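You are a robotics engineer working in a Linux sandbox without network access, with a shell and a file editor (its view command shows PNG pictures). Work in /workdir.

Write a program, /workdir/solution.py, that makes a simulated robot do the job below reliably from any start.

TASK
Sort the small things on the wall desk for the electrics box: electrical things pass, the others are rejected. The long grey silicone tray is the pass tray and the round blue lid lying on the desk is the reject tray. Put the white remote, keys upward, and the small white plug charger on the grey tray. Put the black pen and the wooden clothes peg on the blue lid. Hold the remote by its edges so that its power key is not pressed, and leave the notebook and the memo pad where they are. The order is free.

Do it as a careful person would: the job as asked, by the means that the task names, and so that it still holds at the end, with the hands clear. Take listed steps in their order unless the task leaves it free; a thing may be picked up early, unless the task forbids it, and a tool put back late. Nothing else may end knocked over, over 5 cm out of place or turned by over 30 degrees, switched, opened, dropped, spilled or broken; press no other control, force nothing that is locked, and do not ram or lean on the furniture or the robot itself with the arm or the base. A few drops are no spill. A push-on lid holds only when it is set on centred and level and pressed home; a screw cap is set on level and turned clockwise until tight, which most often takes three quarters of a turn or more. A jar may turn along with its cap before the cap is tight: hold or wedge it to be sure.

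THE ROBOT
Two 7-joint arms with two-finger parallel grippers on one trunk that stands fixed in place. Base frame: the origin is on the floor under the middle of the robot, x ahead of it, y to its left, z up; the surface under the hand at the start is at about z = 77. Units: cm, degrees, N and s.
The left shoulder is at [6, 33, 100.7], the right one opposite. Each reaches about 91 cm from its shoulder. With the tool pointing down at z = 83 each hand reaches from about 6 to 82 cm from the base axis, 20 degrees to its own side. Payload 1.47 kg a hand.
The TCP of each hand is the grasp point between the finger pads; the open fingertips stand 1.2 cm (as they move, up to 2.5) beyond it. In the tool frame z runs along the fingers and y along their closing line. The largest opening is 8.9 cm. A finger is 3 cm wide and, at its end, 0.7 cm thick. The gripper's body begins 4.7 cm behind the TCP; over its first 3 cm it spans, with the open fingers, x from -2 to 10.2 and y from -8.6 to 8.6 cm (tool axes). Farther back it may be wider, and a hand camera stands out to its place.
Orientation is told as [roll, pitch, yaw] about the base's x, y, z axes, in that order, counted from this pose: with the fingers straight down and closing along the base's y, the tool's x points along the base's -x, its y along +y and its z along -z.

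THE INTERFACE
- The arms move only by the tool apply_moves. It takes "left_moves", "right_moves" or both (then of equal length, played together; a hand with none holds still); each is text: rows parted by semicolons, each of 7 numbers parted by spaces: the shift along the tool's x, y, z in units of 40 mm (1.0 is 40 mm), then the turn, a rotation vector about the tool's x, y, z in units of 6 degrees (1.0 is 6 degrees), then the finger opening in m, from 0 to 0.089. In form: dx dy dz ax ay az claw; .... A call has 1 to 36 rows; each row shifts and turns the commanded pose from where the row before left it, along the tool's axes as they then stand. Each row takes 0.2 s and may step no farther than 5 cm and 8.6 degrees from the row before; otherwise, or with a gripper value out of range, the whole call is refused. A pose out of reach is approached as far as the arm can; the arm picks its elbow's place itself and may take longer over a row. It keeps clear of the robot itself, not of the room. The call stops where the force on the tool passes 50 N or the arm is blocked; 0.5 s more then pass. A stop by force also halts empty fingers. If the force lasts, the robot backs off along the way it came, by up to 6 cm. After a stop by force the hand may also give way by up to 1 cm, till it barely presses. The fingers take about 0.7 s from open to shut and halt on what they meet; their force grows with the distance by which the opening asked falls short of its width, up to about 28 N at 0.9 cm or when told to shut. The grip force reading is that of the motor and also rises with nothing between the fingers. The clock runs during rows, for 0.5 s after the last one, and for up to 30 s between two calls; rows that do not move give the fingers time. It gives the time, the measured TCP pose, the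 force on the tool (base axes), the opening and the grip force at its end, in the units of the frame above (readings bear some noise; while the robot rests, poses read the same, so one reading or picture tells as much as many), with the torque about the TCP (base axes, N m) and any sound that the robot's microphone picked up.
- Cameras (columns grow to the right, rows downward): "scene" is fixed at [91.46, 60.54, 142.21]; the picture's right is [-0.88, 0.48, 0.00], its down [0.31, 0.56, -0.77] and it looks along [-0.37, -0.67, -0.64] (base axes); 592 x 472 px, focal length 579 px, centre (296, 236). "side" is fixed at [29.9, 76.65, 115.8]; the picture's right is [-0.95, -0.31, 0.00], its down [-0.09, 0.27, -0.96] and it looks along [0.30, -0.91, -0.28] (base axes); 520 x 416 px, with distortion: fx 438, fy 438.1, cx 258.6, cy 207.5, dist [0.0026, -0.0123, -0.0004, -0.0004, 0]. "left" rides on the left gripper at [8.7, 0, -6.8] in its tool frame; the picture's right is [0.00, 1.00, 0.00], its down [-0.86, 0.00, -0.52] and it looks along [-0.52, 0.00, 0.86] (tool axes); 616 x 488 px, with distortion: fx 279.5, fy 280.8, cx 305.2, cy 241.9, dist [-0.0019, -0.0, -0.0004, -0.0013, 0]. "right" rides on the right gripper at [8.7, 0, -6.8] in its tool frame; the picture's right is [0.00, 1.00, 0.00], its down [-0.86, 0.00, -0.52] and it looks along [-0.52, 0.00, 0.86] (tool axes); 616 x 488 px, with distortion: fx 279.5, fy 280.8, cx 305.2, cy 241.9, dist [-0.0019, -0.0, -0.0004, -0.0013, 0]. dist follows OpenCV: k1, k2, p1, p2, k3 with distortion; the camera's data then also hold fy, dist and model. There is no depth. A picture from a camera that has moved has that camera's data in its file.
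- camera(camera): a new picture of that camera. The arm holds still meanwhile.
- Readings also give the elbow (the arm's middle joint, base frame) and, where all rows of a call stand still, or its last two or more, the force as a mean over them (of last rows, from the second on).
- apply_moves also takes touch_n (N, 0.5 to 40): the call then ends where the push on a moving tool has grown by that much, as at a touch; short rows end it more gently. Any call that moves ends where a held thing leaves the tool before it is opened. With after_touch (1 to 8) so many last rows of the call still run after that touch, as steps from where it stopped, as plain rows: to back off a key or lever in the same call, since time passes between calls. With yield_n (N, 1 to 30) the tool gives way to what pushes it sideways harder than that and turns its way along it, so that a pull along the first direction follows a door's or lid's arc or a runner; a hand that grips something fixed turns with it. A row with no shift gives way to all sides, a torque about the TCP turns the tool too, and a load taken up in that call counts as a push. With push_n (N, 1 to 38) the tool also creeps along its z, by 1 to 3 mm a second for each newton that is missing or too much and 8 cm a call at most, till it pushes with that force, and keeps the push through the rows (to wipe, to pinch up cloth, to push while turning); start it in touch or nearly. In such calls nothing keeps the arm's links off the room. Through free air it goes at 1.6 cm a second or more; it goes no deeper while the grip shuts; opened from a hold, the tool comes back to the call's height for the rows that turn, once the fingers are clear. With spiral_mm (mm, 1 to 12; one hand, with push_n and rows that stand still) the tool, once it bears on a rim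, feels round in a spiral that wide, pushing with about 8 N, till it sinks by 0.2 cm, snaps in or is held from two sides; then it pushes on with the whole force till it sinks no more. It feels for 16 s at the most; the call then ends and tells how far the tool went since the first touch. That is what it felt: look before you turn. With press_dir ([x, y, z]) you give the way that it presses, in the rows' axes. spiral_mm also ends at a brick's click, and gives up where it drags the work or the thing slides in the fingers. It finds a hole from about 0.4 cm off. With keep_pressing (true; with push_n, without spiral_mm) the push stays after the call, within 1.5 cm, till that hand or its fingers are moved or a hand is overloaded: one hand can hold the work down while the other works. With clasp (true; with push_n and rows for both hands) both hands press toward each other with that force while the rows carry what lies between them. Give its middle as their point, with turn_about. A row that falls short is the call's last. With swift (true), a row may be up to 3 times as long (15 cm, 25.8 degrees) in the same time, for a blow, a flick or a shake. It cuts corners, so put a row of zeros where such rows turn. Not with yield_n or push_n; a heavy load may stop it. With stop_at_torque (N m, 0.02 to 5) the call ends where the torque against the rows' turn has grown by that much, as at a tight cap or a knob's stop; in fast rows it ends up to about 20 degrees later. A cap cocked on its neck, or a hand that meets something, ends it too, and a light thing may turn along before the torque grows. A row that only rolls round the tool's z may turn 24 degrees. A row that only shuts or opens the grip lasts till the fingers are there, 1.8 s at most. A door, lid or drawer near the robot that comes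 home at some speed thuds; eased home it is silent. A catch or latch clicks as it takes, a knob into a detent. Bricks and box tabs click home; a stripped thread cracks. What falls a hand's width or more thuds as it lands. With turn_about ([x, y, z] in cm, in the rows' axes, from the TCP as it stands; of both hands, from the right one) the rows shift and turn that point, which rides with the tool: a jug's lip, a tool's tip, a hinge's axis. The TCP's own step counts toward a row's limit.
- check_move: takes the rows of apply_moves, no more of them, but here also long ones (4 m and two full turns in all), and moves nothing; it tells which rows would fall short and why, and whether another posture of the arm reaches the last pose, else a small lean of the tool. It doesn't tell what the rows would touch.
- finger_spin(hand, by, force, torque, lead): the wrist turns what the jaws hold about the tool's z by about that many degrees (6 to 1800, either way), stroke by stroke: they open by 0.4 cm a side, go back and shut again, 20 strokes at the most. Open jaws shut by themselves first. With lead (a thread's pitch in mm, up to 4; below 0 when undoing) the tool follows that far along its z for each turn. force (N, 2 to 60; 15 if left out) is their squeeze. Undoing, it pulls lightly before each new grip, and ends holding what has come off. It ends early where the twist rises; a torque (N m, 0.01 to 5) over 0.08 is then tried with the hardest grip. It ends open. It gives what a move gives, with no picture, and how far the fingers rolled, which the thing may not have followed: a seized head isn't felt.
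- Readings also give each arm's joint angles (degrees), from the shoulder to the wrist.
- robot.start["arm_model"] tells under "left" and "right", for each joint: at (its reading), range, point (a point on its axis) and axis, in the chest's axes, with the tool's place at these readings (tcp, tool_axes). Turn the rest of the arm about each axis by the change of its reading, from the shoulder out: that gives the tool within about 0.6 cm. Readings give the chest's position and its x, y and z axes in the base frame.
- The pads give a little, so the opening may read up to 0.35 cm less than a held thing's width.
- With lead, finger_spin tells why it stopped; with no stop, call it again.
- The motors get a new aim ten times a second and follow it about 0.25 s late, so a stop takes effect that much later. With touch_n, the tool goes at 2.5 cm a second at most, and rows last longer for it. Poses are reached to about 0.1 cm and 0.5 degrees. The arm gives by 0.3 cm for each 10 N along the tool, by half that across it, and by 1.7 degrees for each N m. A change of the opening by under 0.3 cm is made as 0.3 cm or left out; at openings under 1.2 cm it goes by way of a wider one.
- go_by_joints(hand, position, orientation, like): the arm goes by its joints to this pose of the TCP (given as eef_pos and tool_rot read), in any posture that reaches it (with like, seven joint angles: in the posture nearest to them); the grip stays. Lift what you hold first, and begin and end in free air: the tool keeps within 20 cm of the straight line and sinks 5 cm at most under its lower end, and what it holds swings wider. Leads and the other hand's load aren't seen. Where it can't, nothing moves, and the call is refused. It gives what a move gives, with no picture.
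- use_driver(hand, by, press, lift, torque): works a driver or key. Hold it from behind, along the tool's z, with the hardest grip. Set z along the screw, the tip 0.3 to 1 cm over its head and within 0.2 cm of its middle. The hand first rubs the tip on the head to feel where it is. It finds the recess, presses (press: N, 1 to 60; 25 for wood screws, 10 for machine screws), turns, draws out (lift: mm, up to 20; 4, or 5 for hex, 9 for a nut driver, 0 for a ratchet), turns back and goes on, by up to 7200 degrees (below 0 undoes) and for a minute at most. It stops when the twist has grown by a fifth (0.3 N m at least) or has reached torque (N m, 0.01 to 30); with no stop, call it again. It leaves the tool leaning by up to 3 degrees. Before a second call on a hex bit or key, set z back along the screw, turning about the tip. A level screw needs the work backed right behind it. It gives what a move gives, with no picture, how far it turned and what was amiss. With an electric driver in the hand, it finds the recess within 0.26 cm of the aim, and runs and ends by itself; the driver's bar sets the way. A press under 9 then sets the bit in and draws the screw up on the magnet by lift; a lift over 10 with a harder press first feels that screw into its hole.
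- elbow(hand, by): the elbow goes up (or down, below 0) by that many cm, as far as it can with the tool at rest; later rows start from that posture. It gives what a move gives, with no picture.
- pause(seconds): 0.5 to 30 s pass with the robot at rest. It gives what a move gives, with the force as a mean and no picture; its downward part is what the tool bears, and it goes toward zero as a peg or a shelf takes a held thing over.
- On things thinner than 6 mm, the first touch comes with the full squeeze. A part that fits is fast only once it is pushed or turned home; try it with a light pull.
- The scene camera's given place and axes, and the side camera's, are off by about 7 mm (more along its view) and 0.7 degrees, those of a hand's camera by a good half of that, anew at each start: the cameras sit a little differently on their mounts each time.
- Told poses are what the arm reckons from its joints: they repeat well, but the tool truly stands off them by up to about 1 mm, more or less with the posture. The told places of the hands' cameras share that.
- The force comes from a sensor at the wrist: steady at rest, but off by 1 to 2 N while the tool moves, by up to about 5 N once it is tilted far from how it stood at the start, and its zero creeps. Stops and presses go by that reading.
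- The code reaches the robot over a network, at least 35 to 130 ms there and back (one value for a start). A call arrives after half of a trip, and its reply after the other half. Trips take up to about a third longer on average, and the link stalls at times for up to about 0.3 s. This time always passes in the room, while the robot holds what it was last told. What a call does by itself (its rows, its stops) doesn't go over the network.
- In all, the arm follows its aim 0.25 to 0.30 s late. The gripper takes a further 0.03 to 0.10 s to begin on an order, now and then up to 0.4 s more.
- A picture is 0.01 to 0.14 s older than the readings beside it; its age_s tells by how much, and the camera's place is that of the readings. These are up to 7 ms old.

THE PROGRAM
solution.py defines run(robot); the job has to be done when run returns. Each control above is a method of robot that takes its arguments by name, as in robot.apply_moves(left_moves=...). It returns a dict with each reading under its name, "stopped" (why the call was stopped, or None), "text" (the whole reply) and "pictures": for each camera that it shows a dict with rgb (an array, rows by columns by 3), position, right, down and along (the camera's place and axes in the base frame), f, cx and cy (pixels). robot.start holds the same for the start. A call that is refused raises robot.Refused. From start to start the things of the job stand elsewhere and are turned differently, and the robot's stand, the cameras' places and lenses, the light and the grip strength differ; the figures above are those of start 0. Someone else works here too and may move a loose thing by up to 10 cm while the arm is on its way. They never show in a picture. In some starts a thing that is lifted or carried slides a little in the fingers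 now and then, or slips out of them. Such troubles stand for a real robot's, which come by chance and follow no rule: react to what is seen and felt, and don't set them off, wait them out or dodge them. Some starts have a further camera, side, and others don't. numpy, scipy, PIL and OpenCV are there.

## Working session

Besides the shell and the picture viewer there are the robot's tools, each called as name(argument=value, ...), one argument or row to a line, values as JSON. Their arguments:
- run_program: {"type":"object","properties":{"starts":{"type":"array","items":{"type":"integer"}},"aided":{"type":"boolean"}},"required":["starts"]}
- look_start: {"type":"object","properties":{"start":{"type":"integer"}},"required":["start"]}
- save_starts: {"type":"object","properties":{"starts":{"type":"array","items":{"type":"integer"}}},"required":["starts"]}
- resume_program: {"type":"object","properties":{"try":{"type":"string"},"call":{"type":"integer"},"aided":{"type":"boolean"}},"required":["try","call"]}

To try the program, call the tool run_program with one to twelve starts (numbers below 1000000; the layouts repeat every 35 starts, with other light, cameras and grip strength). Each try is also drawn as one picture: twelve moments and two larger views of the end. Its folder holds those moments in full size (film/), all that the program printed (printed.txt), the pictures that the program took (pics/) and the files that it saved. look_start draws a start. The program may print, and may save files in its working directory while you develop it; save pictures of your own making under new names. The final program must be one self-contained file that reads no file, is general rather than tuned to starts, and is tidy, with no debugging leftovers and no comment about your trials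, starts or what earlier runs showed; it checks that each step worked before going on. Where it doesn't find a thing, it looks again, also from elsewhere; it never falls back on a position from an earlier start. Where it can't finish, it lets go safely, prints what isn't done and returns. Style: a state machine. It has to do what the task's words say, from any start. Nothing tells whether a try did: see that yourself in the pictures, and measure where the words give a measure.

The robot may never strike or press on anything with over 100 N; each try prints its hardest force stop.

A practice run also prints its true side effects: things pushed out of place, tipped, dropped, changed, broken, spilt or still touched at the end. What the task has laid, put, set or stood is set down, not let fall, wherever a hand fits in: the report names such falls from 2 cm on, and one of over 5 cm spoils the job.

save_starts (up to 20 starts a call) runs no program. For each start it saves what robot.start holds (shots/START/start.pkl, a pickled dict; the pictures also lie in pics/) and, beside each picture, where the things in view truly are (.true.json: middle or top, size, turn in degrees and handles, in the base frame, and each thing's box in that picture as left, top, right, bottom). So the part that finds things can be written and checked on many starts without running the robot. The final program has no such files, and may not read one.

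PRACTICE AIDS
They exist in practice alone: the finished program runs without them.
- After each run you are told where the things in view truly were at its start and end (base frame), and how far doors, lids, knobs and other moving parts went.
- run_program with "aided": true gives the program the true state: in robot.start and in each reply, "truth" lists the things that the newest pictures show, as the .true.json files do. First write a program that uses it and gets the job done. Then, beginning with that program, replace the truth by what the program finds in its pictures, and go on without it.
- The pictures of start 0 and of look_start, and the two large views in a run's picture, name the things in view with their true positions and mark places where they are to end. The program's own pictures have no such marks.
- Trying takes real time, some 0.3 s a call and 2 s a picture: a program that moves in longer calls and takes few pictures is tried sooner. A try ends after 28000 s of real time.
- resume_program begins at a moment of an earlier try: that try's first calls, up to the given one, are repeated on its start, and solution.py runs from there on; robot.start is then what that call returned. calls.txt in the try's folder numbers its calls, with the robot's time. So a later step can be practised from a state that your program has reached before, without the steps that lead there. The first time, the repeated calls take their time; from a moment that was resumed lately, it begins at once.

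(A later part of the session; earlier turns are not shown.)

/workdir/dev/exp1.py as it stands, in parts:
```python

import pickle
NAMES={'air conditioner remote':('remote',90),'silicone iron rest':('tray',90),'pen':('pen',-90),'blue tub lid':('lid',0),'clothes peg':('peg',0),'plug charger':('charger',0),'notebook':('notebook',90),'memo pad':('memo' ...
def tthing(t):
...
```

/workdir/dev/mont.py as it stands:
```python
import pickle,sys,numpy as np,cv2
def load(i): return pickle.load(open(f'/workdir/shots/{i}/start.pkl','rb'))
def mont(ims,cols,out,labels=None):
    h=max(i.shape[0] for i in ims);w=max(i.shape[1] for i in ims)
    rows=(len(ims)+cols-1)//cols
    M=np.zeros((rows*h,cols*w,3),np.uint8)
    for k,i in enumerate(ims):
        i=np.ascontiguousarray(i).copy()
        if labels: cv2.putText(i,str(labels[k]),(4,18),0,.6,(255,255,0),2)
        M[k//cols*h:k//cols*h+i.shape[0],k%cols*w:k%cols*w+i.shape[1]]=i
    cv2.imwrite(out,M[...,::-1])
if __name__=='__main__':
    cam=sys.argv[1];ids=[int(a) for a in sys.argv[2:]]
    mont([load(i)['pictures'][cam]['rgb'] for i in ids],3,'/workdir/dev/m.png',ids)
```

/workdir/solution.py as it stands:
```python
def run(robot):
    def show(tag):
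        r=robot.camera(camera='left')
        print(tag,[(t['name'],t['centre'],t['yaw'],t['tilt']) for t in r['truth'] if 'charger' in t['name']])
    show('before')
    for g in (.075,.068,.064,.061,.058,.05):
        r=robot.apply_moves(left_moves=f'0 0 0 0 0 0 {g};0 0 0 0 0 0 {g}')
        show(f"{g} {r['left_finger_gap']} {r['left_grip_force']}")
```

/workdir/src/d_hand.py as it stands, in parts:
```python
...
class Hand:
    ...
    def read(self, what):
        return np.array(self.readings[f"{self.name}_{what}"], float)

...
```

```bash
cd /workdir; cp dev/sol_exp1.py solution.py; for s in 6 10 17; do echo "--- $s"; grep -v "^   \. " runs/005_start$s/printed.txt | cut -c1-150; done; grep "left the tool" runs/005*/printed.txt | cut -c1-200
```

```text
--- 6
== pen left 0.0 2.8 [64.  26.1 81.2 35.  10.   5. ] 0.9
  TRUE pen [63.9, 26.3, 78.7] -55.0 0 [78.2, 79.1]
  touch True tips over support 0.02 planned 0.10
  TRUE pen [63.8, 26.4, 80.6] -56.0 0 [80.2, 81.1]
  MOVED pen [63.9 26.3] [69.9  5.5] -145 -150
  TRUE pen [69.9, 5.5, 82.0] -60.0 1 [81.5, 82.5]
  set touch True above plan 0.12
  WANTED [ 69.9   5.5  77.9 210. ]
  TRUE pen [69.9, 5.5, 78.4] -60.0 0 [77.9, 78.9]
== peg left 0.0 3.2 [ 58.  -14.7  80.2 114.  -15.  -10. ] 6.6
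  TRUE clothes peg [58.4, -15.5, 77.5] -66.0 0 [77.0, 78.0]
  touch True tips over support -0.02 planned 0.10
  TRUE clothes peg [58.4, -15.5, 79.4] -68.0 1 [78.9, 79.9]
  MOVED peg [ 58.7 -15.3] [68.4  8.6] -66 -142
  TRUE clothes peg [68.2, 8.9, 81.1] -142.0 1 [80.6, 81.6]
  set touch True above plan 0.17
  WANTED [ 68.3   8.6  77.9 220. ]
  TRUE clothes peg [68.1, 8.9, 78.4] -141.0 0 [77.9, 78.9]
== remote left 0.0 6.8 [56.6 26.6 80.6 45.   0.   0. ] 0.6
  TRUE air conditioner remote [56.6, 26.6, 79.1] -45.0 0 [78.2, 80.1]
  touch True tips over support 0.03 planned 0.49
  TRUE air conditioner remote [56.5, 26.7, 81.2] -45.0 0 [80.2, 82.1]
  MOVED remote [56.6 26.6] [41.2  7.4] 45 -45
  TRUE air conditioner remote [41.2, 7.4, 81.7] -135.0 0 [80.7, 82.6]
  set touch True above plan 0.03
  WANTED [ 41.2   7.3  77.6 315. ]
  TRUE air conditioner remote [41.1, 7.3, 78.5] -135.0 0 [77.6, 79.5]
== charger left 90 8.4 [ 90.7  37.6  80.2  35.   45.  -10. ] 12.9
  TRUE plug charger [91.1, 37.6, 78.2] 125.0 0 [77.0, 79.4]
  touch True tips over support -0.02 planned 0.36
  MOVED charger [91.6 36.9] [99.8 41.5] 125 123
  TRUE plug charger [99.3, 42.2, 78.2] 123.0 0 [77.0, 79.4]
  MISSED
NO PLAN charger
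--- 10
== pen right 0.0 2.8 [65.1 10.5 81.2 35.  10.   5. ] 0.7
  TRUE pen [65.0, 10.7, 78.7] -55.0 0 [78.2, 79.1]
  touch True tips over support 0.03 planned 0.10
  TRUE pen [65.0, 10.7, 80.7] -55.0 0 [80.2, 81.2]
  MOVED pen [65.  10.7] [ 70.8 -10.1] -145 -151
  TRUE pen [70.8, -10.1, 82.0] -61.0 1 [81.4, 82.5]
  set touch True above plan 0.16
  WANTED [ 70.9 -10.1  77.9 210. ]
  TRUE pen [71.0, -10.0, 78.4] -61.0 0 [77.9, 78.9]
== peg right 0.0 3.2 [  65.9  -27.1   80.5 -114.    35.    15. ] 9.5
  TRUE clothes peg [65.6, -28.5, 77.5] -114.0 0 [77.0, 78.0]
  touch True tips over support 0.01 planned 0.10
  TRUE clothes peg [65.7, -28.5, 79.3] -116.0 3 [78.8, 79.8]
TROUBLE the right hand did not arrive: stopped in row 26 (right hand): the held thing left the tool; the commanded pose is now the measured one
  MOVED peg [ 65.9 -28.7] [ 73.2 -17.4] -114 -71
  TRUE clothes peg [72.8, -17.5, 78.1] -71.0 92 [76.9, 79.3]
== peg right 0.0 2.4 [ 73.6 -19.2  79.9 109.  -10.   -5. ] 4.1
  TRUE clothes peg [72.8, -17.5, 78.1] -71.0 92 [76.9, 79.3]
  touch True tips over support 0.13 planned 0.10
  MOVED peg [ 73.2 -17.4] [ 73.5 -17.3] -71 -70
  TRUE clothes peg [73.1, -17.4, 80.2] -70.0 96 [79.0, 81.4]
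  MOVED peg [ 73.2 -17.4] [68.7 -7.6] -71 -148
  TRUE clothes peg [68.5, -7.3, 81.8] -148.0 96 [80.6, 83.0]
  set touch True above plan 0.09
  WANTED [ 68.5  -7.5  77.9 210. ]
  TRUE clothes peg [68.4, -7.4, 78.2] -149.0 90 [77.9, 78.6]
== remote left 0.0 6.8 [57.6 11.  80.6 45.   0.   0. ] 0.6
TROUBLE the right hand did not arrive: stopped in row 23 (right hand): the arm was blocked (arm near the robot's body); the commanded pose is now the 
  TRUE air conditioner remote [57.6, 11.0, 79.1] -45.0 0 [78.2, 80.1]
== remote left 0.0 6.8 [57.6 11.  80.6 45.   0.   0. ] 0.6
  TRUE air conditioner remote [57.6, 11.0, 79.1] -45.0 0 [78.2, 80.1]
  touch True tips over support -0.05 planned 0.49
  TRUE air conditioner remote [57.5, 10.9, 81.2] -45.0 0 [80.2, 82.1]
  MOVED remote [57.6 11. ] [42.3 -8.3] 45 -45
  TRUE air conditioner remote [42.3, -8.3, 81.7] -135.0 0 [80.6, 82.7]
  set touch True above plan -0.03
  WANTED [ 42.3  -8.3  77.6 315. ]
  TRUE air conditioner remote [42.3, -8.3, 78.5] -135.0 0 [77.6, 79.5]
== charger left 0.0 6.0 [ 73.6  23.6  79.5 -80.    0.    0. ] 1.9
  TRUE plug charger [73.5, 24.4, 78.2] 100.0 0 [77.0, 79.4]
  touch True tips over support -0.07 planned 0.44
  TRUE plug charger [73.5, 24.5, 80.2] 100.0 0 [79.0, 81.4]
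  MOVED charger [73.6 23.6] [ 50.9 -16.7] 100 46
  TRUE plug charger [51.5, -16.1, 82.0] 46.0 0 [80.7, 83.2]
  set touch True above plan -0.00
  WANTED [ 50.8 -16.8  77.6 405. ]
  TRUE plug charger [51.5, -16.1, 78.8] 45.0 0 [77.6, 80.0]
--- 17
== pen right 0.0 2.8 [65.5 13.4 81.3 35.  15.   5. ] 0.8
  TRUE pen [65.3, 13.5, 78.7] -55.0 0 [78.2, 79.1]
  touch True tips over support -0.02 planned 0.10
  TRUE pen [65.3, 13.5, 80.5] -55.0 4 [80.0, 81.0]
  MOVED pen [65.3 13.5] [71.2 -7.3] -145 -150
  TRUE pen [71.2, -7.3, 82.0] -60.0 4 [81.4, 82.5]
  set touch True above plan 0.28
  WANTED [ 71.2  -7.3  77.9 210. ]
  TRUE pen [71.2, -7.2, 78.4] -60.0 0 [77.9, 78.9]
== peg right 0.0 2.4 [ 68.2 -19.1  80.1 -31.   45.   -5. ] 5.9
  TRUE clothes peg [68.4, -19.9, 77.5] -31.0 0 [77.0, 78.0]
  touch True tips over support -0.03 planned 0.10
  TRUE clothes peg [68.4, -19.9, 79.5] -31.0 3 [79.0, 80.1]
  MOVED peg [ 68.6 -19.6] [ 72.8 -10.3] -31 29
  TRUE clothes peg [73.0, -10.6, 81.2] 29.0 4 [80.7, 81.8]
  set touch True above plan 0.12
  WANTED [ 72.9 -10.2  77.9  30. ]
  TRUE clothes peg [73.0, -10.5, 78.4] 30.0 0 [77.9, 78.9]
== remote left 0.0 6.8 [57.9 13.8 80.6 45.   0.   0. ] 0.6
  TRUE air conditioner remote [57.9, 13.8, 79.1] -45.0 0 [78.2, 80.1]
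  touch True tips over support 0.04 planned 0.49
  TRUE air conditioner remote [57.8, 13.8, 81.2] -45.0 0 [80.2, 82.1]
  MOVED remote [57.9 13.8] [42.4 -5.4] 45 -45
  TRUE air conditioner remote [42.4, -5.4, 81.7] -135.0 0 [80.7, 82.6]
  set touch True above plan 0.04
  WANTED [ 42.6  -5.5  77.6 315. ]
  TRUE air conditioner remote [42.6, -5.3, 78.5] -135.0 0 [77.6, 79.5]
== charger left 0.0 6.0 [ 86.   23.5  80.2 -38.   30.    5. ] 3.6
  TRUE plug charger [85.8, 23.8, 78.2] 142.0 0 [77.0, 79.4]
  touch True tips over support 0.04 planned 0.29
  TRUE plug charger [85.8, 23.8, 80.2] 141.0 3 [78.9, 81.5]
  MOVED charger [86.5 23.3] [ 51.1 -13.9] 142 -136
  TRUE plug charger [50.5, -14.5, 81.9] -136.0 2 [80.6, 83.1]
  set touch True above plan 0.13
  WANTED [ 51.1 -14.   77.6 585. ]
  TRUE plug charger [50.5, -14.5, 78.8] -136.0 0 [77.6, 80.0]
runs/005_start10/printed.txt:   . 27 69.1 right 36 [67.73, -18.21, 84.03] [-17.8, 33.7, 150.1] F [0.5, -0.5, -0.8] gap 0.0 22.8 q [-131.8, -33.3, 150.8, 117.0, 45.1, -1.4, 7.0] STOP stopped in row 26 
runs/005_start10/printed.txt:TROUBLE the right hand did not arrive: stopped in row 26 (right hand): the held thing left the tool; the commanded pose is now the measured one
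runs/005_start4/printed.txt:   . 54 135.9 left 36 [58.18, -9.12, 83.45] [8.4, 54.9, 153.3] F [-0.5, 0.8, -0.5] gap 0.0 22.3 q [58.5, 41.8, -25.3, 118.6, -13.5, -34.2, 32.0] STOP stopped in row 35 (lef
runs/005_start4/printed.txt:TROUBLE the left hand did not arrive: stopped in row 35 (left hand): the held thing left the tool; the commanded pose is now the measured one
```

```bash
cd /workdir; python - <<'E'
s=open('dev/exp1.py').read()
s=s.replace("import pickle\n","import pickle,builtins\n_F=open('dbg.txt','w')\ndef print(*a): builtins.print(*a,file=_F,flush=True)\n",1)
open('dev/exp1.py','w').write(s)
E
cd src; cat a_model.py c_plan.py d_hand.py ../dev/exp1.py > ../solution.py
```

```text
(no output)
```

run_program(
  starts=[1,2,3,5,7,8,9,11],
  aided=true,
)

```text
start 1: the program ran to its end; ended at 167 s after 72 calls; force stops 0; side effects: none; picture: runs/007_start1/film.png
truly, at the start (base frame, cm): air conditioner remote middle [67.0, 8.8, 79.1], turned -45.0 degrees; silicone iron rest middle [53.8, -12.6, 77.6], turned 45.0 degrees; pen middle [74.4, 8.5, 78.7], turned -55.0 degrees; blue tub lid middle [80.3, -12.3, 77.5], turned -45.0 degrees; clothes peg middle [69.3, -23.0, 77.5], turned -124.0 degrees; plug charger middle [79.1, 27.3, 78.2], turned -166.0 degrees; power key middle [66.7, 8.4, 80.2], slid to -0.0 (shut 0.0, open 0.2); notebook middle [70.7, 5.1, 77.6], turned -51.0 degrees; memo pad middle [67.0, -3.2, 78.6], turned -69.0 degrees; peg jaw middle [69.6, -23.8, 77.5], turned to -0.0 degrees (shut 0.0, open 15.0); right desk drawer middle [66.3, -0.6, 68.0], slid to 0.0 (shut 0.0, open 28.0)
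truly, at the end (base frame, cm): air conditioner remote middle [51.7, -10.6, 78.5], turned -135.0 degrees; silicone iron rest middle [53.8, -12.6, 77.6], turned 45.0 degrees; pen middle [80.4, -12.3, 78.4], turned -60.0 degrees; blue tub lid middle [80.3, -12.3, 77.5], turned -45.0 degrees; clothes peg middle [78.6, -9.0, 78.4], turned -150.0 degrees; plug charger middle [60.1, -19.1, 78.8], turned 141.0 degrees; power key middle [51.3, -10.2, 79.6], slid to -0.0 (shut 0.0, open 0.2)
truly, parts that move: power key slides from 0 (shut) to 2 (open) mm: -0 at the start, -0 to -0 on the way, -0 at the end; peg jaw turns from 0 (shut) to 15 (open) degrees: -0 at the start, -0 to -0 on the way, -0 at the end; right desk drawer slides from 0 (shut) to 280 (open) mm: 0 at the start, 0 to 0 on the way, 0 at the end; left desk drawer slides from 0 (shut) to 280 (open) mm: 0 at the start, 0 to 0 on the way, 0 at the end

start 2: the program ran to its end; ended at 116 s after 48 calls; force stops 0; side effects: none; picture: runs/007_start2/film.png
truly, at the start (base frame, cm): air conditioner remote middle [57.6, 11.0, 79.1], turned -45.0 degrees; silicone iron rest middle [44.4, -10.4, 77.6], turned 45.0 degrees; pen middle [65.0, 10.7, 78.7], turned -55.0 degrees; blue tub lid middle [70.9, -10.1, 77.5], turned -45.0 degrees; clothes peg middle [63.3, -24.7, 77.5], turned 21.0 degrees; plug charger middle [86.2, 22.0, 78.2], turned 6.0 degrees; peg jaw middle [63.5, -23.8, 77.5], turned to -0.0 degrees (shut 0.0, open 15.0); power key middle [57.3, 10.6, 80.2], slid to -0.0 (shut 0.0, open 0.2); memo pad middle [57.6, -1.0, 78.6], turned -69.0 degrees; notebook middle [61.3, 7.3, 77.6], turned -51.0 degrees; right desk drawer middle [62.7, 2.9, 68.0], slid to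 0.0 (shut 0.0, open 28.0)
truly, at the end (base frame, cm): air conditioner remote middle [46.1, -12.1, 78.5], turned -135.0 degrees; silicone iron rest middle [44.4, -10.4, 77.6], turned 45.0 degrees; pen middle [71.0, -10.2, 78.4], turned -61.0 degrees; blue tub lid middle [70.9, -10.1, 77.5], turned -45.0 degrees; clothes peg middle [69.4, -7.5, 78.4], turned 30.0 degrees; plug charger middle [86.2, 22.0, 78.2], turned 6.0 degrees; power key middle [45.7, -11.7, 79.6], slid to -0.0 (shut 0.0, open 0.2)
truly, parts that move: peg jaw turns from 0 (shut) to 15 (open) degrees: -0 at the start, -0 to -0 on the way, -0 at the end; power key slides from 0 (shut) to 2 (open) mm: -0 at the start, -0 to -0 on the way, -0 at the end; right desk drawer slides from 0 (shut) to 280 (open) mm: 0 at the start, 0 to 0 on the way, 0 at the end

start 3: the program ran to its end; ended at 168 s after 71 calls; force stops 0; side effects: none; picture: runs/007_start3/film.png
truly, at the start (base frame, cm): air conditioner remote middle [57.4, 11.2, 79.1], turned -45.0 degrees; silicone iron rest middle [44.2, -10.2, 77.6], turned 45.0 degrees; pen middle [64.8, 10.9, 78.7], turned -55.0 degrees; blue tub lid middle [70.7, -9.9, 77.5], turned -45.0 degrees; clothes peg middle [63.8, -27.2, 77.5], turned -129.0 degrees; plug charger middle [83.7, 37.9, 78.2], turned -168.0 degrees; memo pad middle [57.4, -0.8, 78.6], turned -69.0 degrees; power key middle [57.1, 10.8, 80.2], slid to -0.0 (shut 0.0, open 0.2); peg jaw middle [64.1, -28.0, 77.5], turned to -0.0 degrees (shut 0.0, open 15.0); notebook middle [61.1, 7.5, 77.6], turned -51.0 degrees; right desk drawer middle [62.7, 2.9, 68.0], slid to 0.0 (shut 0.0, open 28.0)
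truly, at the end (base frame, cm): air conditioner remote middle [42.0, -8.1, 78.5], turned -135.0 degrees; silicone iron rest middle [44.2, -10.2, 77.6], turned 45.0 degrees; pen middle [70.8, -9.9, 78.4], turned -61.0 degrees; blue tub lid middle [70.8, -9.8, 77.5], turned -45.0 degrees; clothes peg middle [68.8, -6.7, 78.4], turned -151.0 degrees; plug charger middle [50.1, -17.1, 78.8], turned -135.0 degrees; power key middle [41.7, -7.8, 79.6], slid to -0.0 (shut 0.0, open 0.2)
truly, parts that move: power key slides from 0 (shut) to 2 (open) mm: -0 at the start, -0 to -0 on the way, -0 at the end; peg jaw turns from 0 (shut) to 15 (open) degrees: -0 at the start, -0 to -0 on the way, -0 at the end; right desk drawer slides from 0 (shut) to 280 (open) mm: 0 at the start, 0 to 0 on the way, 0 at the end; left desk drawer slides from 0 (shut) to 280 (open) mm: 0 at the start, 0 to 0 on the way, 0 at the end

start 5: the program ran to its end; ended at 156 s after 62 calls; force stops 0; side effects: none; picture: runs/007_start5/film.png
truly, at the start (base frame, cm): air conditioner remote middle [65.5, 14.3, 79.1], turned -45.0 degrees; silicone iron rest middle [52.3, -7.1, 77.6], turned 45.0 degrees; pen middle [72.8, 14.0, 78.7], turned -55.0 degrees; blue tub lid middle [78.8, -6.8, 77.5], turned -45.0 degrees; clothes peg middle [63.1, -27.4, 77.5], turned -139.0 degrees; plug charger middle [81.7, 40.5, 78.2], turned 80.0 degrees; power key middle [65.1, 14.0, 80.2], slid to -0.0 (shut 0.0, open 0.2); memo pad middle [65.5, 2.3, 78.6], turned -69.0 degrees; notebook middle [69.2, 10.6, 77.6], turned -51.0 degrees; peg jaw middle [63.3, -28.3, 77.5], turned to -0.0 degrees (shut 0.0, open 15.0)
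truly, at the end (base frame, cm): air conditioner remote middle [50.2, -4.9, 78.5], turned -135.0 degrees; silicone iron rest middle [52.3, -7.1, 77.6], turned 45.0 degrees; pen middle [78.9, -6.7, 78.4], turned -60.0 degrees; blue tub lid middle [78.9, -6.7, 77.5], turned -45.0 degrees; clothes peg middle [77.1, -3.7, 78.4], turned -149.0 degrees; plug charger middle [58.3, -13.9, 78.8], turned 46.0 degrees; power key middle [49.8, -4.5, 79.6], slid to -0.0 (shut 0.0, open 0.2)
truly, parts that move: power key slides from 0 (shut) to 2 (open) mm: -0 at the start, -0 to -0 on the way, -0 at the end; peg jaw turns from 0 (shut) to 15 (open) degrees: -0 at the start, -0 to -0 on the way, -0 at the end; right desk drawer slides from 0 (shut) to 280 (open) mm: 0 at the start, 0 to 0 on the way, 0 at the end; left desk drawer slides from 0 (shut) to 280 (open) mm: 0 at the start, 0 to 0 on the way, 0 at the end

start 7: the program ran to its end; ended at 154 s after 62 calls; force stops 0; side effects: none; picture: runs/007_start7/film.png
truly, at the start (base frame, cm): air conditioner remote middle [58.7, 14.6, 79.1], turned -45.0 degrees; silicone iron rest middle [42.1, -10.0, 77.6], turned 45.0 degrees; pen middle [66.0, 14.3, 78.7], turned -55.0 degrees; blue tub lid middle [72.0, -6.5, 77.5], turned -45.0 degrees; clothes peg middle [62.7, -19.7, 77.5], turned -150.0 degrees; plug charger middle [85.4, 28.0, 78.2], turned -36.0 degrees; peg jaw middle [62.6, -20.6, 77.5], turned to -0.0 degrees (shut 0.0, open 15.0); power key middle [58.3, 14.2, 80.2], slid to -0.0 (shut 0.0, open 0.2); memo pad middle [58.7, 2.6, 78.6], turned -69.0 degrees; notebook middle [62.4, 10.9, 77.6], turned -51.0 degrees; right desk drawer middle [59.2, 6.5, 68.0], slid to 0.0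 (shut 0.0, open 28.0)
truly, at the end (base frame, cm): air conditioner remote middle [40.0, -7.8, 78.5], turned -135.0 degrees; silicone iron rest middle [42.1, -10.0, 77.6], turned 45.0 degrees; pen middle [72.0, -6.6, 78.4], turned -61.0 degrees; blue tub lid middle [72.0, -6.5, 77.5], turned -45.0 degrees; clothes peg middle [70.2, -3.3, 78.4], turned -150.0 degrees; plug charger middle [49.2, -15.8, 78.8], turned 44.0 degrees; power key middle [39.6, -7.5, 79.6], slid to -0.0 (shut 0.0, open 0.2)
truly, parts that move: peg jaw turns from 0 (shut) to 15 (open) degrees: -0 at the start, -0 to -0 on the way, -0 at the end; power key slides from 0 (shut) to 2 (open) mm: -0 at the start, -0 to -0 on the way, -0 at the end; right desk drawer slides from 0 (shut) to 280 (open) mm: 0 at the start, 0 to 0 on the way, 0 at the end; left desk drawer slides from 0 (shut) to 280 (open) mm: 0 at the start, 0 to 0 on the way, 0 at the end

start 8: the program ran to its end; ended at 158 s after 64 calls; force stops 0; side effects: none; picture: runs/007_start8/film.png
truly, at the start (base frame, cm): air conditioner remote middle [57.3, 11.3, 79.1], turned -45.0 degrees; silicone iron rest middle [44.1, -10.1, 77.6], turned 45.0 degrees; pen middle [64.6, 11.1, 78.7], turned -55.0 degrees; blue tub lid middle [70.6, -9.7, 77.5], turned -45.0 degrees; clothes peg middle [59.8, -30.1, 77.5], turned -73.0 degrees; plug charger middle [86.5, 27.6, 78.2], turned -88.0 degrees; power key middle [56.9, 11.0, 80.2], slid to -0.0 (shut 0.0, open 0.2); notebook middle [60.9, 7.7, 77.6], turned -51.0 degrees; memo pad middle [57.3, -0.7, 78.6], turned -69.0 degrees; peg jaw middle [60.6, -30.3, 77.5], turned to -0.0 degrees (shut 0.0, open 15.0); right desk drawer middle [62.7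, 2.9, 68.0], slid to 0.0 (shut 0.0, open 28.0)
truly, at the end (base frame, cm): air conditioner remote middle [42.0, -7.9, 78.5], turned -135.0 degrees; silicone iron rest middle [44.1, -10.1, 77.6], turned 45.0 degrees; pen middle [70.7, -9.6, 78.4], turned -61.0 degrees; blue tub lid middle [70.6, -9.7, 77.5], turned -45.0 degrees; clothes peg middle [68.7, -6.4, 78.4], turned -150.0 degrees; plug charger middle [49.5, -17.9, 78.8], turned -134.0 degrees; power key middle [41.7, -7.6, 79.6], slid to -0.0 (shut 0.0, open 0.2)
truly, parts that move: power key slides from 0 (shut) to 2 (open) mm: -0 at the start, -0 to -0 on the way, -0 at the end; peg jaw turns from 0 (shut) to 15 (open) degrees: -0 at the start, -0 to -0 on the way, -0 at the end; right desk drawer slides from 0 (shut) to 280 (open) mm: 0 at the start, 0 to 0 on the way, 0 at the end; left desk drawer slides from 0 (shut) to 280 (open) mm: 0 at the start, 0 to 0 on the way, 0 at the end

start 9: the program ran to its end; ended at 152 s after 62 calls; force stops 0; side effects: none; picture: runs/007_start9/film.png
truly, at the start (base frame, cm): air conditioner remote middle [58.1, 17.6, 79.1], turned -45.0 degrees; silicone iron rest middle [44.9, -3.9, 77.6], turned 45.0 degrees; pen middle [65.5, 17.3, 78.7], turned -55.0 degrees; blue tub lid middle [71.4, -3.5, 77.5], turned -45.0 degrees; clothes peg middle [58.4, -23.8, 77.5], turned 97.0 degrees; plug charger middle [76.1, 34.9, 78.2], turned 2.0 degrees; power key middle [57.8, 17.2, 80.2], slid to -0.0 (shut 0.0, open 0.2); notebook middle [61.8, 13.9, 77.6], turned -51.0 degrees; peg jaw middle [57.6, -23.4, 77.5], turned to -0.0 degrees (shut 0.0, open 15.0); memo pad middle [58.1, 5.5, 78.6], turned -69.0 degrees; right desk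 drawer middle [62.7, 10.0, 68.0], slid to 0.0 (shut 0.0, open 28.0); wet wipes tub middle [96.4, 33.3, 83.8], turned -67.0 degrees
truly, at the end (base frame, cm): air conditioner remote middle [42.8, -1.8, 78.5], turned -135.0 degrees; silicone iron rest middle [44.9, -3.9, 77.6], turned 45.0 degrees; pen middle [71.3, -3.4, 78.4], turned -110.0 degrees; blue tub lid middle [71.4, -3.5, 77.5], turned -45.0 degrees; clothes peg middle [69.4, -6.9, 78.4], turned -21.0 degrees; plug charger middle [51.9, -9.6, 78.8], turned 45.0 degrees; power key middle [42.4, -1.4, 79.6], slid to -0.0 (shut 0.0, open 0.2)
truly, parts that move: power key slides from 0 (shut) to 2 (open) mm: -0 at the start, -0 to -0 on the way, -0 at the end; peg jaw turns from 0 (shut) to 15 (open) degrees: -0 at the start, -0 to -0 on the way, -0 at the end; right desk drawer slides from 0 (shut) to 280 (open) mm: 0 at the start, 0 to 0 on the way, 0 at the end; left desk drawer slides from 0 (shut) to 280 (open) mm: 0 at the start, 0 to 0 on the way, 0 at the end

start 11: the program ran to its end; ended at 143 s after 63 calls; force stops 0; side effects: plug charger was let fall 3 cm into its place; picture: runs/007_start11/film.png
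truly, at the start (base frame, cm): air conditioner remote middle [55.4, 18.4, 79.1], turned -45.0 degrees; silicone iron rest middle [40.1, -4.0, 77.6], turned -141.0 degrees; pen middle [62.8, 18.1, 78.7], turned -55.0 degrees; blue tub lid middle [68.7, -2.7, 77.5], turned -45.0 degrees; clothes peg middle [61.2, -11.2, 77.5], turned -83.0 degrees; plug charger middle [85.7, 44.9, 78.2], turned 2.0 degrees; power key middle [55.1, 18.1, 80.2], slid to -0.0 (shut 0.0, open 0.2); notebook middle [59.1, 14.7, 77.6], turned -51.0 degrees; memo pad middle [55.4, 6.4, 78.6], turned -69.0 degrees; peg jaw middle [62.0, -11.6, 77.5], turned to -0.0 degrees (shut 0.0, open 15.0); right desk drawer middle [55.6, 10.0, 68.0], slid to 0.0 (shut 0.0, open 28.0)
truly, at the end (base frame, cm): air conditioner remote middle [38.2, -1.6, 78.5], turned 39.0 degrees; silicone iron rest middle [40.1, -4.0, 77.6], turned -141.0 degrees; pen middle [68.8, -2.7, 78.4], turned -80.0 degrees; blue tub lid middle [68.7, -2.7, 77.5], turned -45.0 degrees; clothes peg middle [68.4, 1.0, 78.4], turned -170.0 degrees; plug charger middle [91.8, 40.9, 78.2], turned 1.0 degrees; power key middle [38.5, -2.0, 79.6], slid to -0.0 (shut 0.0, open 0.2)
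truly, parts that move: power key slides from 0 (shut) to 2 (open) mm: -0 at the start, -0 to -0 on the way, -0 at the end; peg jaw turns from 0 (shut) to 15 (open) degrees: -0 at the start, -0 to -0 on the way, -0 at the end; right desk drawer slides from 0 (shut) to 280 (open) mm: 0 at the start, 0 to 0 on the way, 0 at the end; left desk drawer slides from 0 (shut) to 280 (open) mm: 0 at the start, 0 to 0 on the way, 0 at the end
```

```bash
cd /workdir; for s in 1 2 3 5 7 8 9 11; do echo "--- $s"; grep  "==\|TROUBLE\|MISSED\|NO PLAN" runs/007_start$s/dbg.txt | cut -c1-150; done; for s in 1 2 3 11; do echo "--- $s"; tail -42 runs/007_start$s/dbg.txt | grep -v "^   \. " | cut -c1-150; done
```

```text
--- 1
== pen right 0.0 2.8 [74.4  8.2 81.4 35.  30.   5. ] 1.9
== peg right 0.0 2.4 [ 69.2 -23.9  79.9  56.   15.    0. ] 1.9
== remote left 0.0 6.8 [69.  11.1 80.6 45.   0.   0. ] 0.6
== charger left 0.0 6.0 [79.6 27.4 79.9 14.  20.   0. ] 4.6
TROUBLE the left hand did not arrive: stopped in row 10 (left hand): the held thing left the tool; the commanded pose is now the measured one
== charger left 0.0 6.0 [ 77.8  20.2  80.2  -2.   20.  -10. ] 5.5
--- 2
== pen right 0.0 2.8 [65.1 10.5 81.2 35.  10.   5. ] 0.7
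== peg right 0.0 2.4 [ 63.9 -24.1  79.6  21.    0.    0. ] 1.2
== remote left 0.0 6.8 [57.6 11.  80.6 45.   0.   0. ] 0.6
NO PLAN charger
--- 3
== pen right 0.0 2.8 [64.9 10.7 81.2 35.  10.   5. ] 0.7
== peg right 0.0 3.2 [ 63.1 -27.7  80.1  51.    0.  -15. ] 2.6
  MISSED
== peg right 0.0 2.4 [ 63.7 -28.4  80.1  51.   -5.  -15. ] 4.9
== remote left 0.0 6.8 [57.4 11.2 80.6 45.   0.   0. ] 0.6
== charger left 0.0 6.0 [84.1 38.  79.9 12.  25.   0. ] 2.5
--- 5
== pen right 0.0 2.8 [72.8 13.7 81.4 35.  30.   5. ] 2.4
== peg right 0.0 2.4 [ 62.7 -27.7  80.2  41.   15.  -10. ] 3.1
== remote left 0.0 6.8 [65.5 14.3 80.6 45.   0.   0. ] 0.6
== charger left 0.0 6.0 [ 81.2  39.5  80.2  80.   15.  -10. ] 4.0
--- 7
== pen right 0.0 2.8 [66.2 14.2 81.3 35.  20.   5. ] 1.2
== peg right 0.0 2.4 [ 62.1 -20.5  79.8  30.   10.    0. ] 1.4
== remote left 0.0 6.8 [58.7 14.6 80.6 45.   0.   0. ] 0.6
== charger left 0.0 6.0 [ 84.3  28.6  80.1 -36.   25.    5. ] 3.2
--- 8
== pen right 0.0 2.8 [64.7 10.9 81.2 35.  10.   5. ] 1.1
== peg right 0.0 2.4 [ 60.4 -30.7  79.7 107.   -5.    0. ] 2.6
== remote left 0.0 6.8 [57.3 11.3 80.6 45.   0.   0. ] 0.6
== charger left 90 8.4 [86.2 27.6 79.6  2.  30.   0. ] 8.3
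== charger left 90 8.4 [91.4 25.5 79.9  7.  50.  -5. ] 11.7
--- 9
== pen left 0.0 2.8 [65.7 17.2 81.3 35.  15.   5. ] 1.2
== peg right 0.0 2.4 [ 57.9 -23.1  79.7  97.    5.    0. ] 2.3
== remote left 0.0 6.8 [60.5 19.5 80.6 45.   0.   0. ] 0.6
== charger left 0.0 6.0 [75.3 34.9 79.5  2.   0.   0. ] 1.8
--- 11
== pen left 0.0 2.8 [63.  18.  81.3 35.  15.   5. ] 1.0
== peg right 0.0 2.4 [ 61.7 -12.   79.7  97.    5.    0. ] 1.9
== remote right 0.0 6.8 [55.3 18.3 80.7 45.   5.   0. ] 0.6
== charger left 0.0 6.0 [84.4 44.9 79.9  2.  25.   0. ] 2.5
== charger left 0.0 6.0 [90.8 44.9 80.  -8.  50.   5. ] 6.5
== charger left 0.0 6.0 [91.4 45.  80.  -8.  50.   5. ] 7.3
TROUBLE the left hand did not arrive: stopped in row 8 (left hand): the held thing left the tool; the commanded pose is now the measured one
--- 1
  TRUE air conditioner remote [51.8, -10.6, 81.7] -135.0 0 [80.7, 82.7]
  set touch True above plan 0.08
  WANTED [ 51.7 -10.5  77.6 315. ]
  TRUE air conditioner remote [51.7, -10.6, 78.5] -135.0 0 [77.6, 79.5]
== charger left 0.0 6.0 [79.6 27.4 79.9 14.  20.   0. ] 4.6
  TRUE plug charger [79.1, 27.3, 78.2] -166.0 0 [77.0, 79.4]
  touch True tips over support 0.07 planned 0.42
  TRUE plug charger [79.1, 27.3, 80.1] -166.0 0 [78.9, 81.3]
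TROUBLE the left hand did not arrive: stopped in row 10 (left hand): the held thing left the tool; the commanded pose is now the measured one
  MOVED charger [79.9 27.5] [78.1 19.9] -166 178
  TRUE plug charger [77.3, 19.9, 79.2] 178.0 19 [76.9, 81.4]
== charger left 0.0 6.0 [ 77.8  20.2  80.2  -2.   20.  -10. ] 5.5
  TRUE plug charger [77.3, 19.9, 79.2] 178.0 19 [76.9, 81.4]
  touch True tips over support 0.16 planned 0.21
  TRUE plug charger [77.3, 19.9, 81.0] 174.0 20 [78.6, 83.3]
  MOVED charger [78.1 19.9] [ 61.3 -20.1] 178 131
  TRUE plug charger [60.7, -19.5, 82.5] 131.0 20 [80.2, 84.9]
  set touch True above plan 0.28
  WANTED [ 61.2 -20.   77.6 495. ]
  MOVED charger [ 61.2 -20. ] [ 60.8 -19.6] 495 141
  TRUE plug charger [60.1, -19.1, 78.8] 141.0 0 [77.6, 80.0]
--- 2
  TRUE pen [71.0, -10.2, 78.4] -61.0 0 [77.9, 78.9]
== peg right 0.0 2.4 [ 63.9 -24.1  79.6  21.    0.    0. ] 1.2
  TRUE clothes peg [63.3, -24.7, 77.5] 21.0 0 [77.0, 78.0]
  touch True tips over support 0.02 planned 0.10
  TRUE clothes peg [63.3, -24.7, 79.5] 21.0 0 [79.0, 80.0]
  MOVED peg [ 63.2 -24.3] [69.1 -7.2] 21 30
  TRUE clothes peg [69.3, -7.5, 81.2] 30.0 1 [80.7, 81.8]
  set touch True above plan 0.05
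  WANTED [69.2 -7.2 77.9 30. ]
  TRUE clothes peg [69.4, -7.5, 78.4] 30.0 0 [77.9, 78.9]
== remote left 0.0 6.8 [57.6 11.  80.6 45.   0.   0. ] 0.6
  TRUE air conditioner remote [57.6, 11.0, 79.1] -45.0 0 [78.2, 80.1]
  touch True tips over support 0.02 planned 0.49
  MOVED remote [57.6 11. ] [61.4 14.8] 45 45
  TRUE air conditioner remote [61.4, 14.8, 81.2] -45.0 0 [80.3, 82.2]
  MOVED remote [57.6 11. ] [ 46.  -12.1] 45 -45
  TRUE air conditioner remote [46.0, -12.1, 81.5] -135.0 0 [80.6, 82.5]
  set touch True above plan 0.04
  WANTED [ 42.3  -8.3  77.6 315. ]
  MOVED remote [42.3 -8.3] [ 46.1 -12.1] 315 -45
  TRUE air conditioner remote [46.1, -12.1, 78.5] -135.0 0 [77.6, 79.5]
NO PLAN charger
--- 3
  WANTED [ 69.   -7.   77.9 210. ]
  TRUE clothes peg [68.8, -6.7, 78.4] -151.0 0 [77.9, 78.9]
== remote left 0.0 6.8 [57.4 11.2 80.6 45.   0.   0. ] 0.6
  TRUE air conditioner remote [57.4, 11.2, 79.1] -45.0 0 [78.2, 80.1]
  touch True tips over support 0.04 planned 0.49
  TRUE air conditioner remote [57.4, 11.2, 81.2] -45.0 0 [80.2, 82.1]
  MOVED remote [57.4 11.2] [42. -8.] 45 -45
  TRUE air conditioner remote [42.0, -8.0, 81.5] -135.0 0 [80.5, 82.5]
  set touch True above plan 0.08
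  WANTED [ 42.1  -8.1  77.6 315. ]
  TRUE air conditioner remote [42.0, -8.1, 78.5] -135.0 0 [77.6, 79.5]
== charger left 0.0 6.0 [84.1 38.  79.9 12.  25.   0. ] 2.5
  TRUE plug charger [83.7, 37.9, 78.2] -168.0 0 [77.0, 79.4]
  touch True tips over support 0.07 planned 0.41
  TRUE plug charger [83.7, 37.9, 80.3] -168.0 0 [79.1, 81.5]
  MOVED charger [84.5 38.1] [ 50.5 -16.6] -168 -135
  TRUE plug charger [49.9, -17.2, 81.9] -135.0 0 [80.7, 83.1]
  set touch True above plan 0.04
  WANTED [ 50.6 -16.6  77.6 585. ]
  TRUE plug charger [50.1, -17.1, 78.8] -135.0 0 [77.6, 80.0]
--- 11
  TRUE air conditioner remote [55.4, 18.4, 79.1] -45.0 0 [78.2, 80.1]
  touch True tips over support 0.08 planned 0.49
  TRUE air conditioner remote [55.4, 18.4, 81.2] -45.0 0 [80.2, 82.1]
  MOVED remote [55.4 18.4] [38.2 -1.7] 45 129
  TRUE air conditioner remote [38.2, -1.7, 80.9] 39.0 0 [80.0, 81.9]
  set touch True above plan 0.71
  WANTED [ 38.2  -1.7  77.6 129. ]
  TRUE air conditioner remote [38.2, -1.6, 78.5] 39.0 0 [77.6, 79.5]
== charger left 0.0 6.0 [84.4 44.9 79.9  2.  25.   0. ] 2.5
  MOVED charger [84.9 44.9] [91.5 44.9] 2 -8
  TRUE plug charger [92.3, 44.8, 78.2] -8.0 0 [77.0, 79.4]
== charger left 0.0 6.0 [90.8 44.9 80.  -8.  50.   5. ] 6.5
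  MOVED charger [91.5 44.9] [92.1 45. ] -8 -8
  TRUE plug charger [92.9, 44.9, 78.2] -8.0 0 [77.0, 79.4]
== charger left 0.0 6.0 [91.4 45.  80.  -8.  50.   5. ] 7.3
  TRUE plug charger [92.9, 44.9, 78.2] -8.0 0 [77.0, 79.4]
  touch True tips over support 0.02 planned 0.21
  TRUE plug charger [92.9, 45.1, 80.2] -7.0 0 [79.0, 81.4]
TROUBLE the left hand did not arrive: stopped in row 8 (left hand): the held thing left the tool; the commanded pose is now the measured one
  MOVED charger [92.1 45. ] [91.  40.9] -8 1
  TRUE plug charger [91.8, 40.9, 78.2] 1.0 0 [77.0, 79.4]
```

```bash
cd /workdir; grep -A24 "== peg right 0.0 3.2" runs/007_start3/dbg.txt | cut -c1-210; echo; grep -A9 "== remote" runs/007_start2/dbg.txt | cut -c1-210; echo; grep -A12 "== charger left 90 8.4 .86" runs/007_start8/dbg.txt | cut -c1-210;  grep -B3 -A22 "== charger left 0.0 6.0 .84.4" runs/007_start11/dbg.txt | cut -c1-210
```

```text
== peg right 0.0 3.2 [ 63.1 -27.7  80.1  51.    0.  -15. ] 2.6
   . 20 52.9 right 10 [61.9, -26.79, 85.89] [15.1, -0.1, -129.3] F [-0.7, 0.1, 0.2] gap 3.17 0.0 q [7.4, 18.9, 2.1, 114.5, -19.7, 38.3, -26.8] 
  TRUE clothes peg [63.8, -27.2, 77.5] -129.0 0 [77.0, 78.0]
   . 22 57.9 right 31 [63.11, -27.63, 80.03] [15.1, -0.1, -128.8] F [-0.8, 0.0, 0.3] gap 3.17 0.1 q [7.1, 27.0, 0.6, 113.4, -22.1, 31.1, -25.5] STOP stopped in row 21 (right hand): the force on the tool changed
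  touch True tips over support 0.06 planned 0.10
   . 23 58.7 right 1 [63.12, -27.63, 80.13] [15.1, -0.1, -128.8] F [-0.6, 0.2, 0.2] gap 3.17 0.0 q [7.1, 26.8, 0.6, 113.4, -22.0, 31.2, -25.6] 
   . 24 60.6 right 4 [63.16, -27.55, 80.32] [14.9, 0.1, -128.8] F [-3.0, 0.3, 6.8] gap 0.0 22.8 q [6.8, 26.7, 0.9, 113.2, -21.6, 31.5, -26.0] 
   . 25 61.8 right 3 [63.16, -27.67, 82.01] [14.7, 0.0, -128.8] F [-0.7, 0.0, -0.3] gap 0.0 22.7 q [6.3, 24.7, 1.6, 113.0, -20.6, 33.7, -27.2] 
  MOVED peg [ 64.1 -27.4] [ 64.8 -27.9] -129 -129
  TRUE clothes peg [64.5, -27.7, 77.5] -129.0 0 [77.0, 78.0]
  MISSED
   . 27 63.8 right 4 [63.16, -27.67, 82.01] [14.7, 0.0, -128.8] F [-0.7, 0.0, -0.3] gap 3.19 0.0 q [6.3, 24.8, 1.6, 113.0, -20.6, 33.7, -27.2] 
   . 28 65.0 right 3 [62.16, -26.85, 86.82] [14.7, 0.1, -128.8] F [-0.7, 0.0, 0.1] gap 3.19 0.1 q [6.4, 18.4, 2.9, 113.5, -18.7, 39.6, -28.5] 
== peg right 0.0 2.4 [ 63.7 -28.4  80.1  51.   -5.  -15. ] 4.9
   . 29 67.4 right 4 [62.76, -27.03, 85.88] [15.1, -4.8, -130.3] F [-1.2, -0.1, 0.1] gap 2.4 0.1 q [8.7, 22.4, 1.8, 108.3, -21.7, 45.4, -25.2] 
  TRUE clothes peg [64.5, -27.7, 77.5] -129.0 0 [77.0, 78.0]
   . 31 72.6 right 31 [63.71, -28.35, 80.08] [15.0, -4.8, -130.3] F [-0.6, 0.1, 0.4] gap 2.4 0.1 q [8.0, 29.5, 0.3, 108.0, -23.7, 38.3, -23.9] STOP stopped in row 23 (right hand): the force on the tool changed 
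  touch True tips over support 0.07 planned 0.10
   . 32 73.5 right 1 [63.7, -28.34, 80.19] [15.0, -4.8, -130.3] F [-0.6, -0.3, 0.2] gap 2.4 0.1 q [8.0, 29.3, 0.3, 108.1, -23.7, 38.4, -23.9] 
   . 33 75.1 right 4 [63.77, -28.36, 80.26] [15.1, -4.7, -130.3] F [-1.8, -0.6, 4.1] gap 1.32 27.9 q [8.0, 29.3, 0.3, 108.0, -23.7, 38.5, -24.0] 
   . 34 76.4 right 3 [63.68, -28.35, 82.02] [15.0, -4.8, -130.3] F [-0.8, 0.2, 0.1] gap 1.32 27.6 q [7.8, 27.3, 0.8, 107.8, -23.0, 40.6, -24.9] 
  TRUE clothes peg [64.5, -27.8, 79.3] -130.0 4 [78.8, 79.8]
   . 36 81.0 right 19 [67.81, -7.01, 83.81] [15.5, -4.7, -151.4] F [-0.7, 0.3, 0.1] gap 1.32 27.9 q [27.3, 52.8, 1.2, 59.7, -17.3, 72.8, 4.8] 
  MOVED peg [ 64.8 -27.9] [69.  -7.1] -129 -151
  TRUE clothes peg [68.8, -6.8, 81.0] -151.0 5 [80.5, 81.6]

== remote left 0.0 6.8 [57.6 11.  80.6 45.   0.   0. ] 0.6
   . 33 80.9 right 29 [28.12, -31.39, 105.89] [-0.4, 0.0, -179.5] F [-0.2, -0.1, 0.1] gap 8.88 0.0 q [22.5, -53.1, -11.0, 141.7, -8.4, 90.7, 15.2] 
   . 34 85.5 left 19 [57.61, 11.01, 86.55] [-0.2, -0.2, -135.1] F [0.7, 0.1, -0.3] gap 6.81 0.1 q [51.3, 27.2, -32.5, 102.6, 17.4, 55.5, 56.5] 
  TRUE air conditioner remote [57.6, 11.0, 79.1] -45.0 0 [78.2, 80.1]
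   . 36 92.0 left 31 [57.63, 11.02, 80.13] [0.1, 0.0, -135.1] F [0.2, 0.3, 0.1] gap 6.81 0.4 q [50.2, 33.3, -30.6, 105.3, 22.5, 47.3, 53.2] STOP stopped in row 29 (left hand): the force on the tool changed by a
  touch True tips over support 0.02 planned 0.49
   . 37 92.8 left 1 [57.63, 11.11, 80.61] [0.1, 0.3, -134.8] F [0.4, 0.8, -0.7] gap 6.81 0.1 q [50.6, 32.8, -31.1, 105.4, 21.9, 47.7, 53.9] 
   . 38 94.6 left 4 [57.59, 11.04, 80.6] [0.1, 0.2, -134.9] F [0.0, 0.5, -0.9] gap 4.81 26.9 q [50.6, 32.7, -31.0, 105.4, 21.9, 47.7, 53.8] 
   . 39 95.8 left 3 [57.59, 11.02, 82.68] [0.1, 0.1, -134.9] F [0.5, 0.2, -1.7] gap 4.81 26.8 q [51.1, 30.6, -31.9, 104.8, 20.4, 50.2, 54.7] 
  MOVED remote [57.6 11. ] [61.4 14.8] 45 45

== charger left 90 8.4 [86.2 27.6 79.6  2.  30.   0. ] 8.3
   . 47 118.5 left 22 [83.14, 27.51, 84.65] [0.0, 29.9, -178.0] F [0.0, 0.4, -0.1] gap 8.4 0.1 q [18.6, 52.5, -19.9, 73.5, 21.1, 27.4, -4.1] 
  MOVED charger [86.5 28.4] [91.6 26.2] -88 -83
  TRUE plug charger [91.7, 25.4, 78.2] -83.0 0 [77.0, 79.4]
== charger left 90 8.4 [91.4 25.5 79.9  7.  50.  -5. ] 11.7
   . 49 121.4 left 8 [86.76, 25.31, 83.75] [8.0, 50.0, -166.8] F [0.1, 0.4, -0.1] gap 8.4 0.1 q [20.4, 59.6, -17.4, 75.5, 26.2, -2.6, 1.0] 
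  TRUE plug charger [91.7, 25.4, 78.2] -83.0 0 [77.0, 79.4]
   . 51 128.6 left 32 [91.3, 25.44, 79.42] [7.5, 49.4, -167.2] F [0.3, 0.1, 0.9] gap 8.44 0.7 q [17.0, 77.4, -22.0, 49.3, 24.3, 7.2, 8.0] STOP stopped in row 32 (left hand): the force on the tool changed by as 
  touch True tips over support -0.04 planned 0.41
   . 52 129.4 left 1 [91.38, 25.51, 79.84] [8.2, 49.6, -166.6] F [0.0, 0.4, -0.5] gap 8.4 0.1 q [16.8, 76.8, -21.3, 49.7, 24.4, 6.9, 7.5] 
   . 53 131.2 left 4 [91.41, 25.49, 79.98] [8.3, 50.0, -166.6] F [0.6, 0.2, 2.2] gap 4.45 27.5 q [16.9, 76.7, -21.4, 50.1, 24.5, 6.3, 7.5] 
   . 54 132.4 left 3 [91.35, 25.54, 81.8] [8.0, 50.0, -166.7] F [0.0, 0.3, -0.6] gap 4.45 27.6 q [17.3, 73.9, -21.5, 52.3, 24.3, 7.0, 7.1] 
  MOVED charger [91.6 26.2] [92.1 25.4] -83 -81
   . 44 105.0 right 5 [38.56, -2.09, 86.86] [-0.2, 5.1, -50.8] F [0.1, 0.2, 0.3] gap 6.85 0.0 q [14.9, 4.3, 26.9, 130.0, 4.3, 46.2, -90.5] 
  WANTED [ 38.2  -1.7  77.6 129. ]
  TRUE air conditioner remote [38.2, -1.6, 78.5] 39.0 0 [77.6, 79.5]
== charger left 0.0 6.0 [84.4 44.9 79.9  2.  25.   0. ] 2.5
   . 46 110.3 right 20 [27.89, -31.05, 105.87] [-0.3, 0.0, 179.7] F [0.1, 0.0, 0.1] gap 8.88 0.1 q [-16.2, -53.9, 12.2, 141.9, 10.1, 91.4, -8.4] 
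   . 47 116.0 left 23 [81.96, 44.77, 85.39] [-0.1, 25.0, -178.2] F [-0.1, -0.1, -0.2] gap 5.99 0.0 q [135.7, -74.9, -107.1, 64.0, -77.7, 58.3, 20.9] 
  MOVED charger [84.9 44.9] [91.5 44.9] 2 -8
  TRUE plug charger [92.3, 44.8, 78.2] -8.0 0 [77.0, 79.4]
== charger left 0.0 6.0 [90.8 44.9 80.  -8.  50.   5. ] 6.5
   . 49 119.2 left 9 [86.18, 45.14, 83.82] [-7.4, 49.9, 166.6] F [0.0, -0.1, 0.0] gap 5.99 0.2 q [131.1, -83.3, -110.9, 67.9, -96.9, 25.4, 21.0] 
  MOVED charger [91.5 44.9] [92.1 45. ] -8 -8
  TRUE plug charger [92.9, 44.9, 78.2] -8.0 0 [77.0, 79.4]
== charger left 0.0 6.0 [91.4 45.  80.  -8.  50.   5. ] 7.3
   . 51 121.9 left 6 [86.84, 45.28, 83.94] [-7.6, 49.4, 165.9] F [-0.5, -0.2, 0.3] gap 5.99 0.1 q [132.5, -84.2, -109.9, 65.3, -94.6, 26.5, 17.3] 
  TRUE plug charger [92.9, 44.9, 78.2] -8.0 0 [77.0, 79.4]
   . 53 127.9 left 32 [91.48, 44.99, 79.82] [-7.8, 49.8, 166.1] F [-0.1, -0.5, 0.9] gap 5.99 0.3 q [149.1, -95.5, -104.6, 37.7, -86.5, 26.6, -0.5] STOP stopped in row 27 (left hand): the force on the tool chang
  touch True tips over support 0.02 planned 0.21
   . 54 128.7 left 1 [91.46, 45.02, 80.03] [-7.9, 49.8, 166.0] F [-0.3, -0.1, -0.2] gap 5.99 0.1 q [148.9, -95.2, -104.7, 38.1, -86.6, 26.7, -0.3] 
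   . 55 130.6 left 4 [91.46, 45.01, 80.02] [-7.9, 49.8, 166.0] F [-0.3, -0.3, -0.1] gap 3.74 25.6 q [148.9, -95.3, -104.7, 38.0, -86.6, 26.7, -0.3] 
   . 56 131.8 left 3 [91.4, 45.01, 82.03] [-7.9, 49.8, 166.0] F [-0.3, 0.3, -0.7] gap 3.74 26.0 q [147.0, -92.8, -105.1, 41.5, -87.2, 28.0, 2.0] 
  TRUE plug charger [92.9, 45.1, 80.2] -7.0 0 [79.0, 81.4]
   . 58 134.1 left 36 [85.94, 38.53, 83.65] [-8.5, 50.1, 171.1] F [-0.2, -0.4, -0.3] gap 0.0 18.3 q [136.6, -77.3, -116.1, 72.2, -110.3, 28.5, 46.8] STOP stopped in row 8 (left hand): the held thing left the to
TROUBLE the left hand did not arrive: stopped in row 8 (left hand): the held thing left the tool; the commanded pose is now the measured one
   . 59 135.9 left 4 [85.92, 38.56, 83.68] [-8.4, 50.1, 171.1] F [-0.2, -0.3, 0.0] gap 5.99 0.1 q [136.5, -77.3, -116.0, 72.3, -110.2, 28.4, 46.6] 
   . 60 137.1 left 3 [85.95, 38.5, 87.69] [-8.4, 50.0, 171.1] F [-0.5, -0.3, -0.2] gap 5.99 0.1 q [135.2, -74.1, -113.3, 74.0, -105.8, 31.0, 43.4] 
  MOVED charger [92.1 45. ] [91.  40.9] -8 1
```

```bash
cd /workdir/dev; cat > data.py <<'E'
import pickle,glob,numpy as np,cv2,re
from mont import mont
def runs(pat='*'): return sorted(d for d in glob.glob(f'/workdir/runs/{pat}') if glob.glob(d+'/log.pkl'))
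def shots(d):
    """(index, camera, picture, truth, readings)"""
    log=pickle.load(open(d+'/log.pkl','rb'));last=log[0][2];out=[]
    for i,(n,k,r) in enumerate(log):
        if 'left_eef_pos' in r: last=r
        for c,p in (r.get('pictures') or {}).items(): out.append((i,c,p,r.get('truth',[]),last))
    return out
E
python - <<'E'
import sys;sys.path.insert(0,'/workdir/dev')
from data import *
S=shots('/workdir/runs/007_start3')
S=[s for s in S if s[0]>0]
print([(s[0],s[1]) for s in S])
mont([s[2]['rgb'] for s in S[:12]],3,'/workdir/dev/m.png',[s[0] for s in S[:12]])
mont([s[2]['rgb'] for s in S[12:]],3,'/workdir/dev/m1.png',[s[0] for s in S[12:]])
E
```

```text
[(3, 'left'), (5, 'left'), (8, 'right'), (13, 'right'), (15, 'right'), (19, 'right'), (21, 'right'), (26, 'right'), (30, 'right'), (35, 'right'), (37, 'right'), (41, 'right'), (44, 'left'), (49, 'left'), (51, 'left'), (55, 'left'), (57, 'left'), (62, 'left'), (65, 'left'), (69, 'left'), (71, 'scene')]
```

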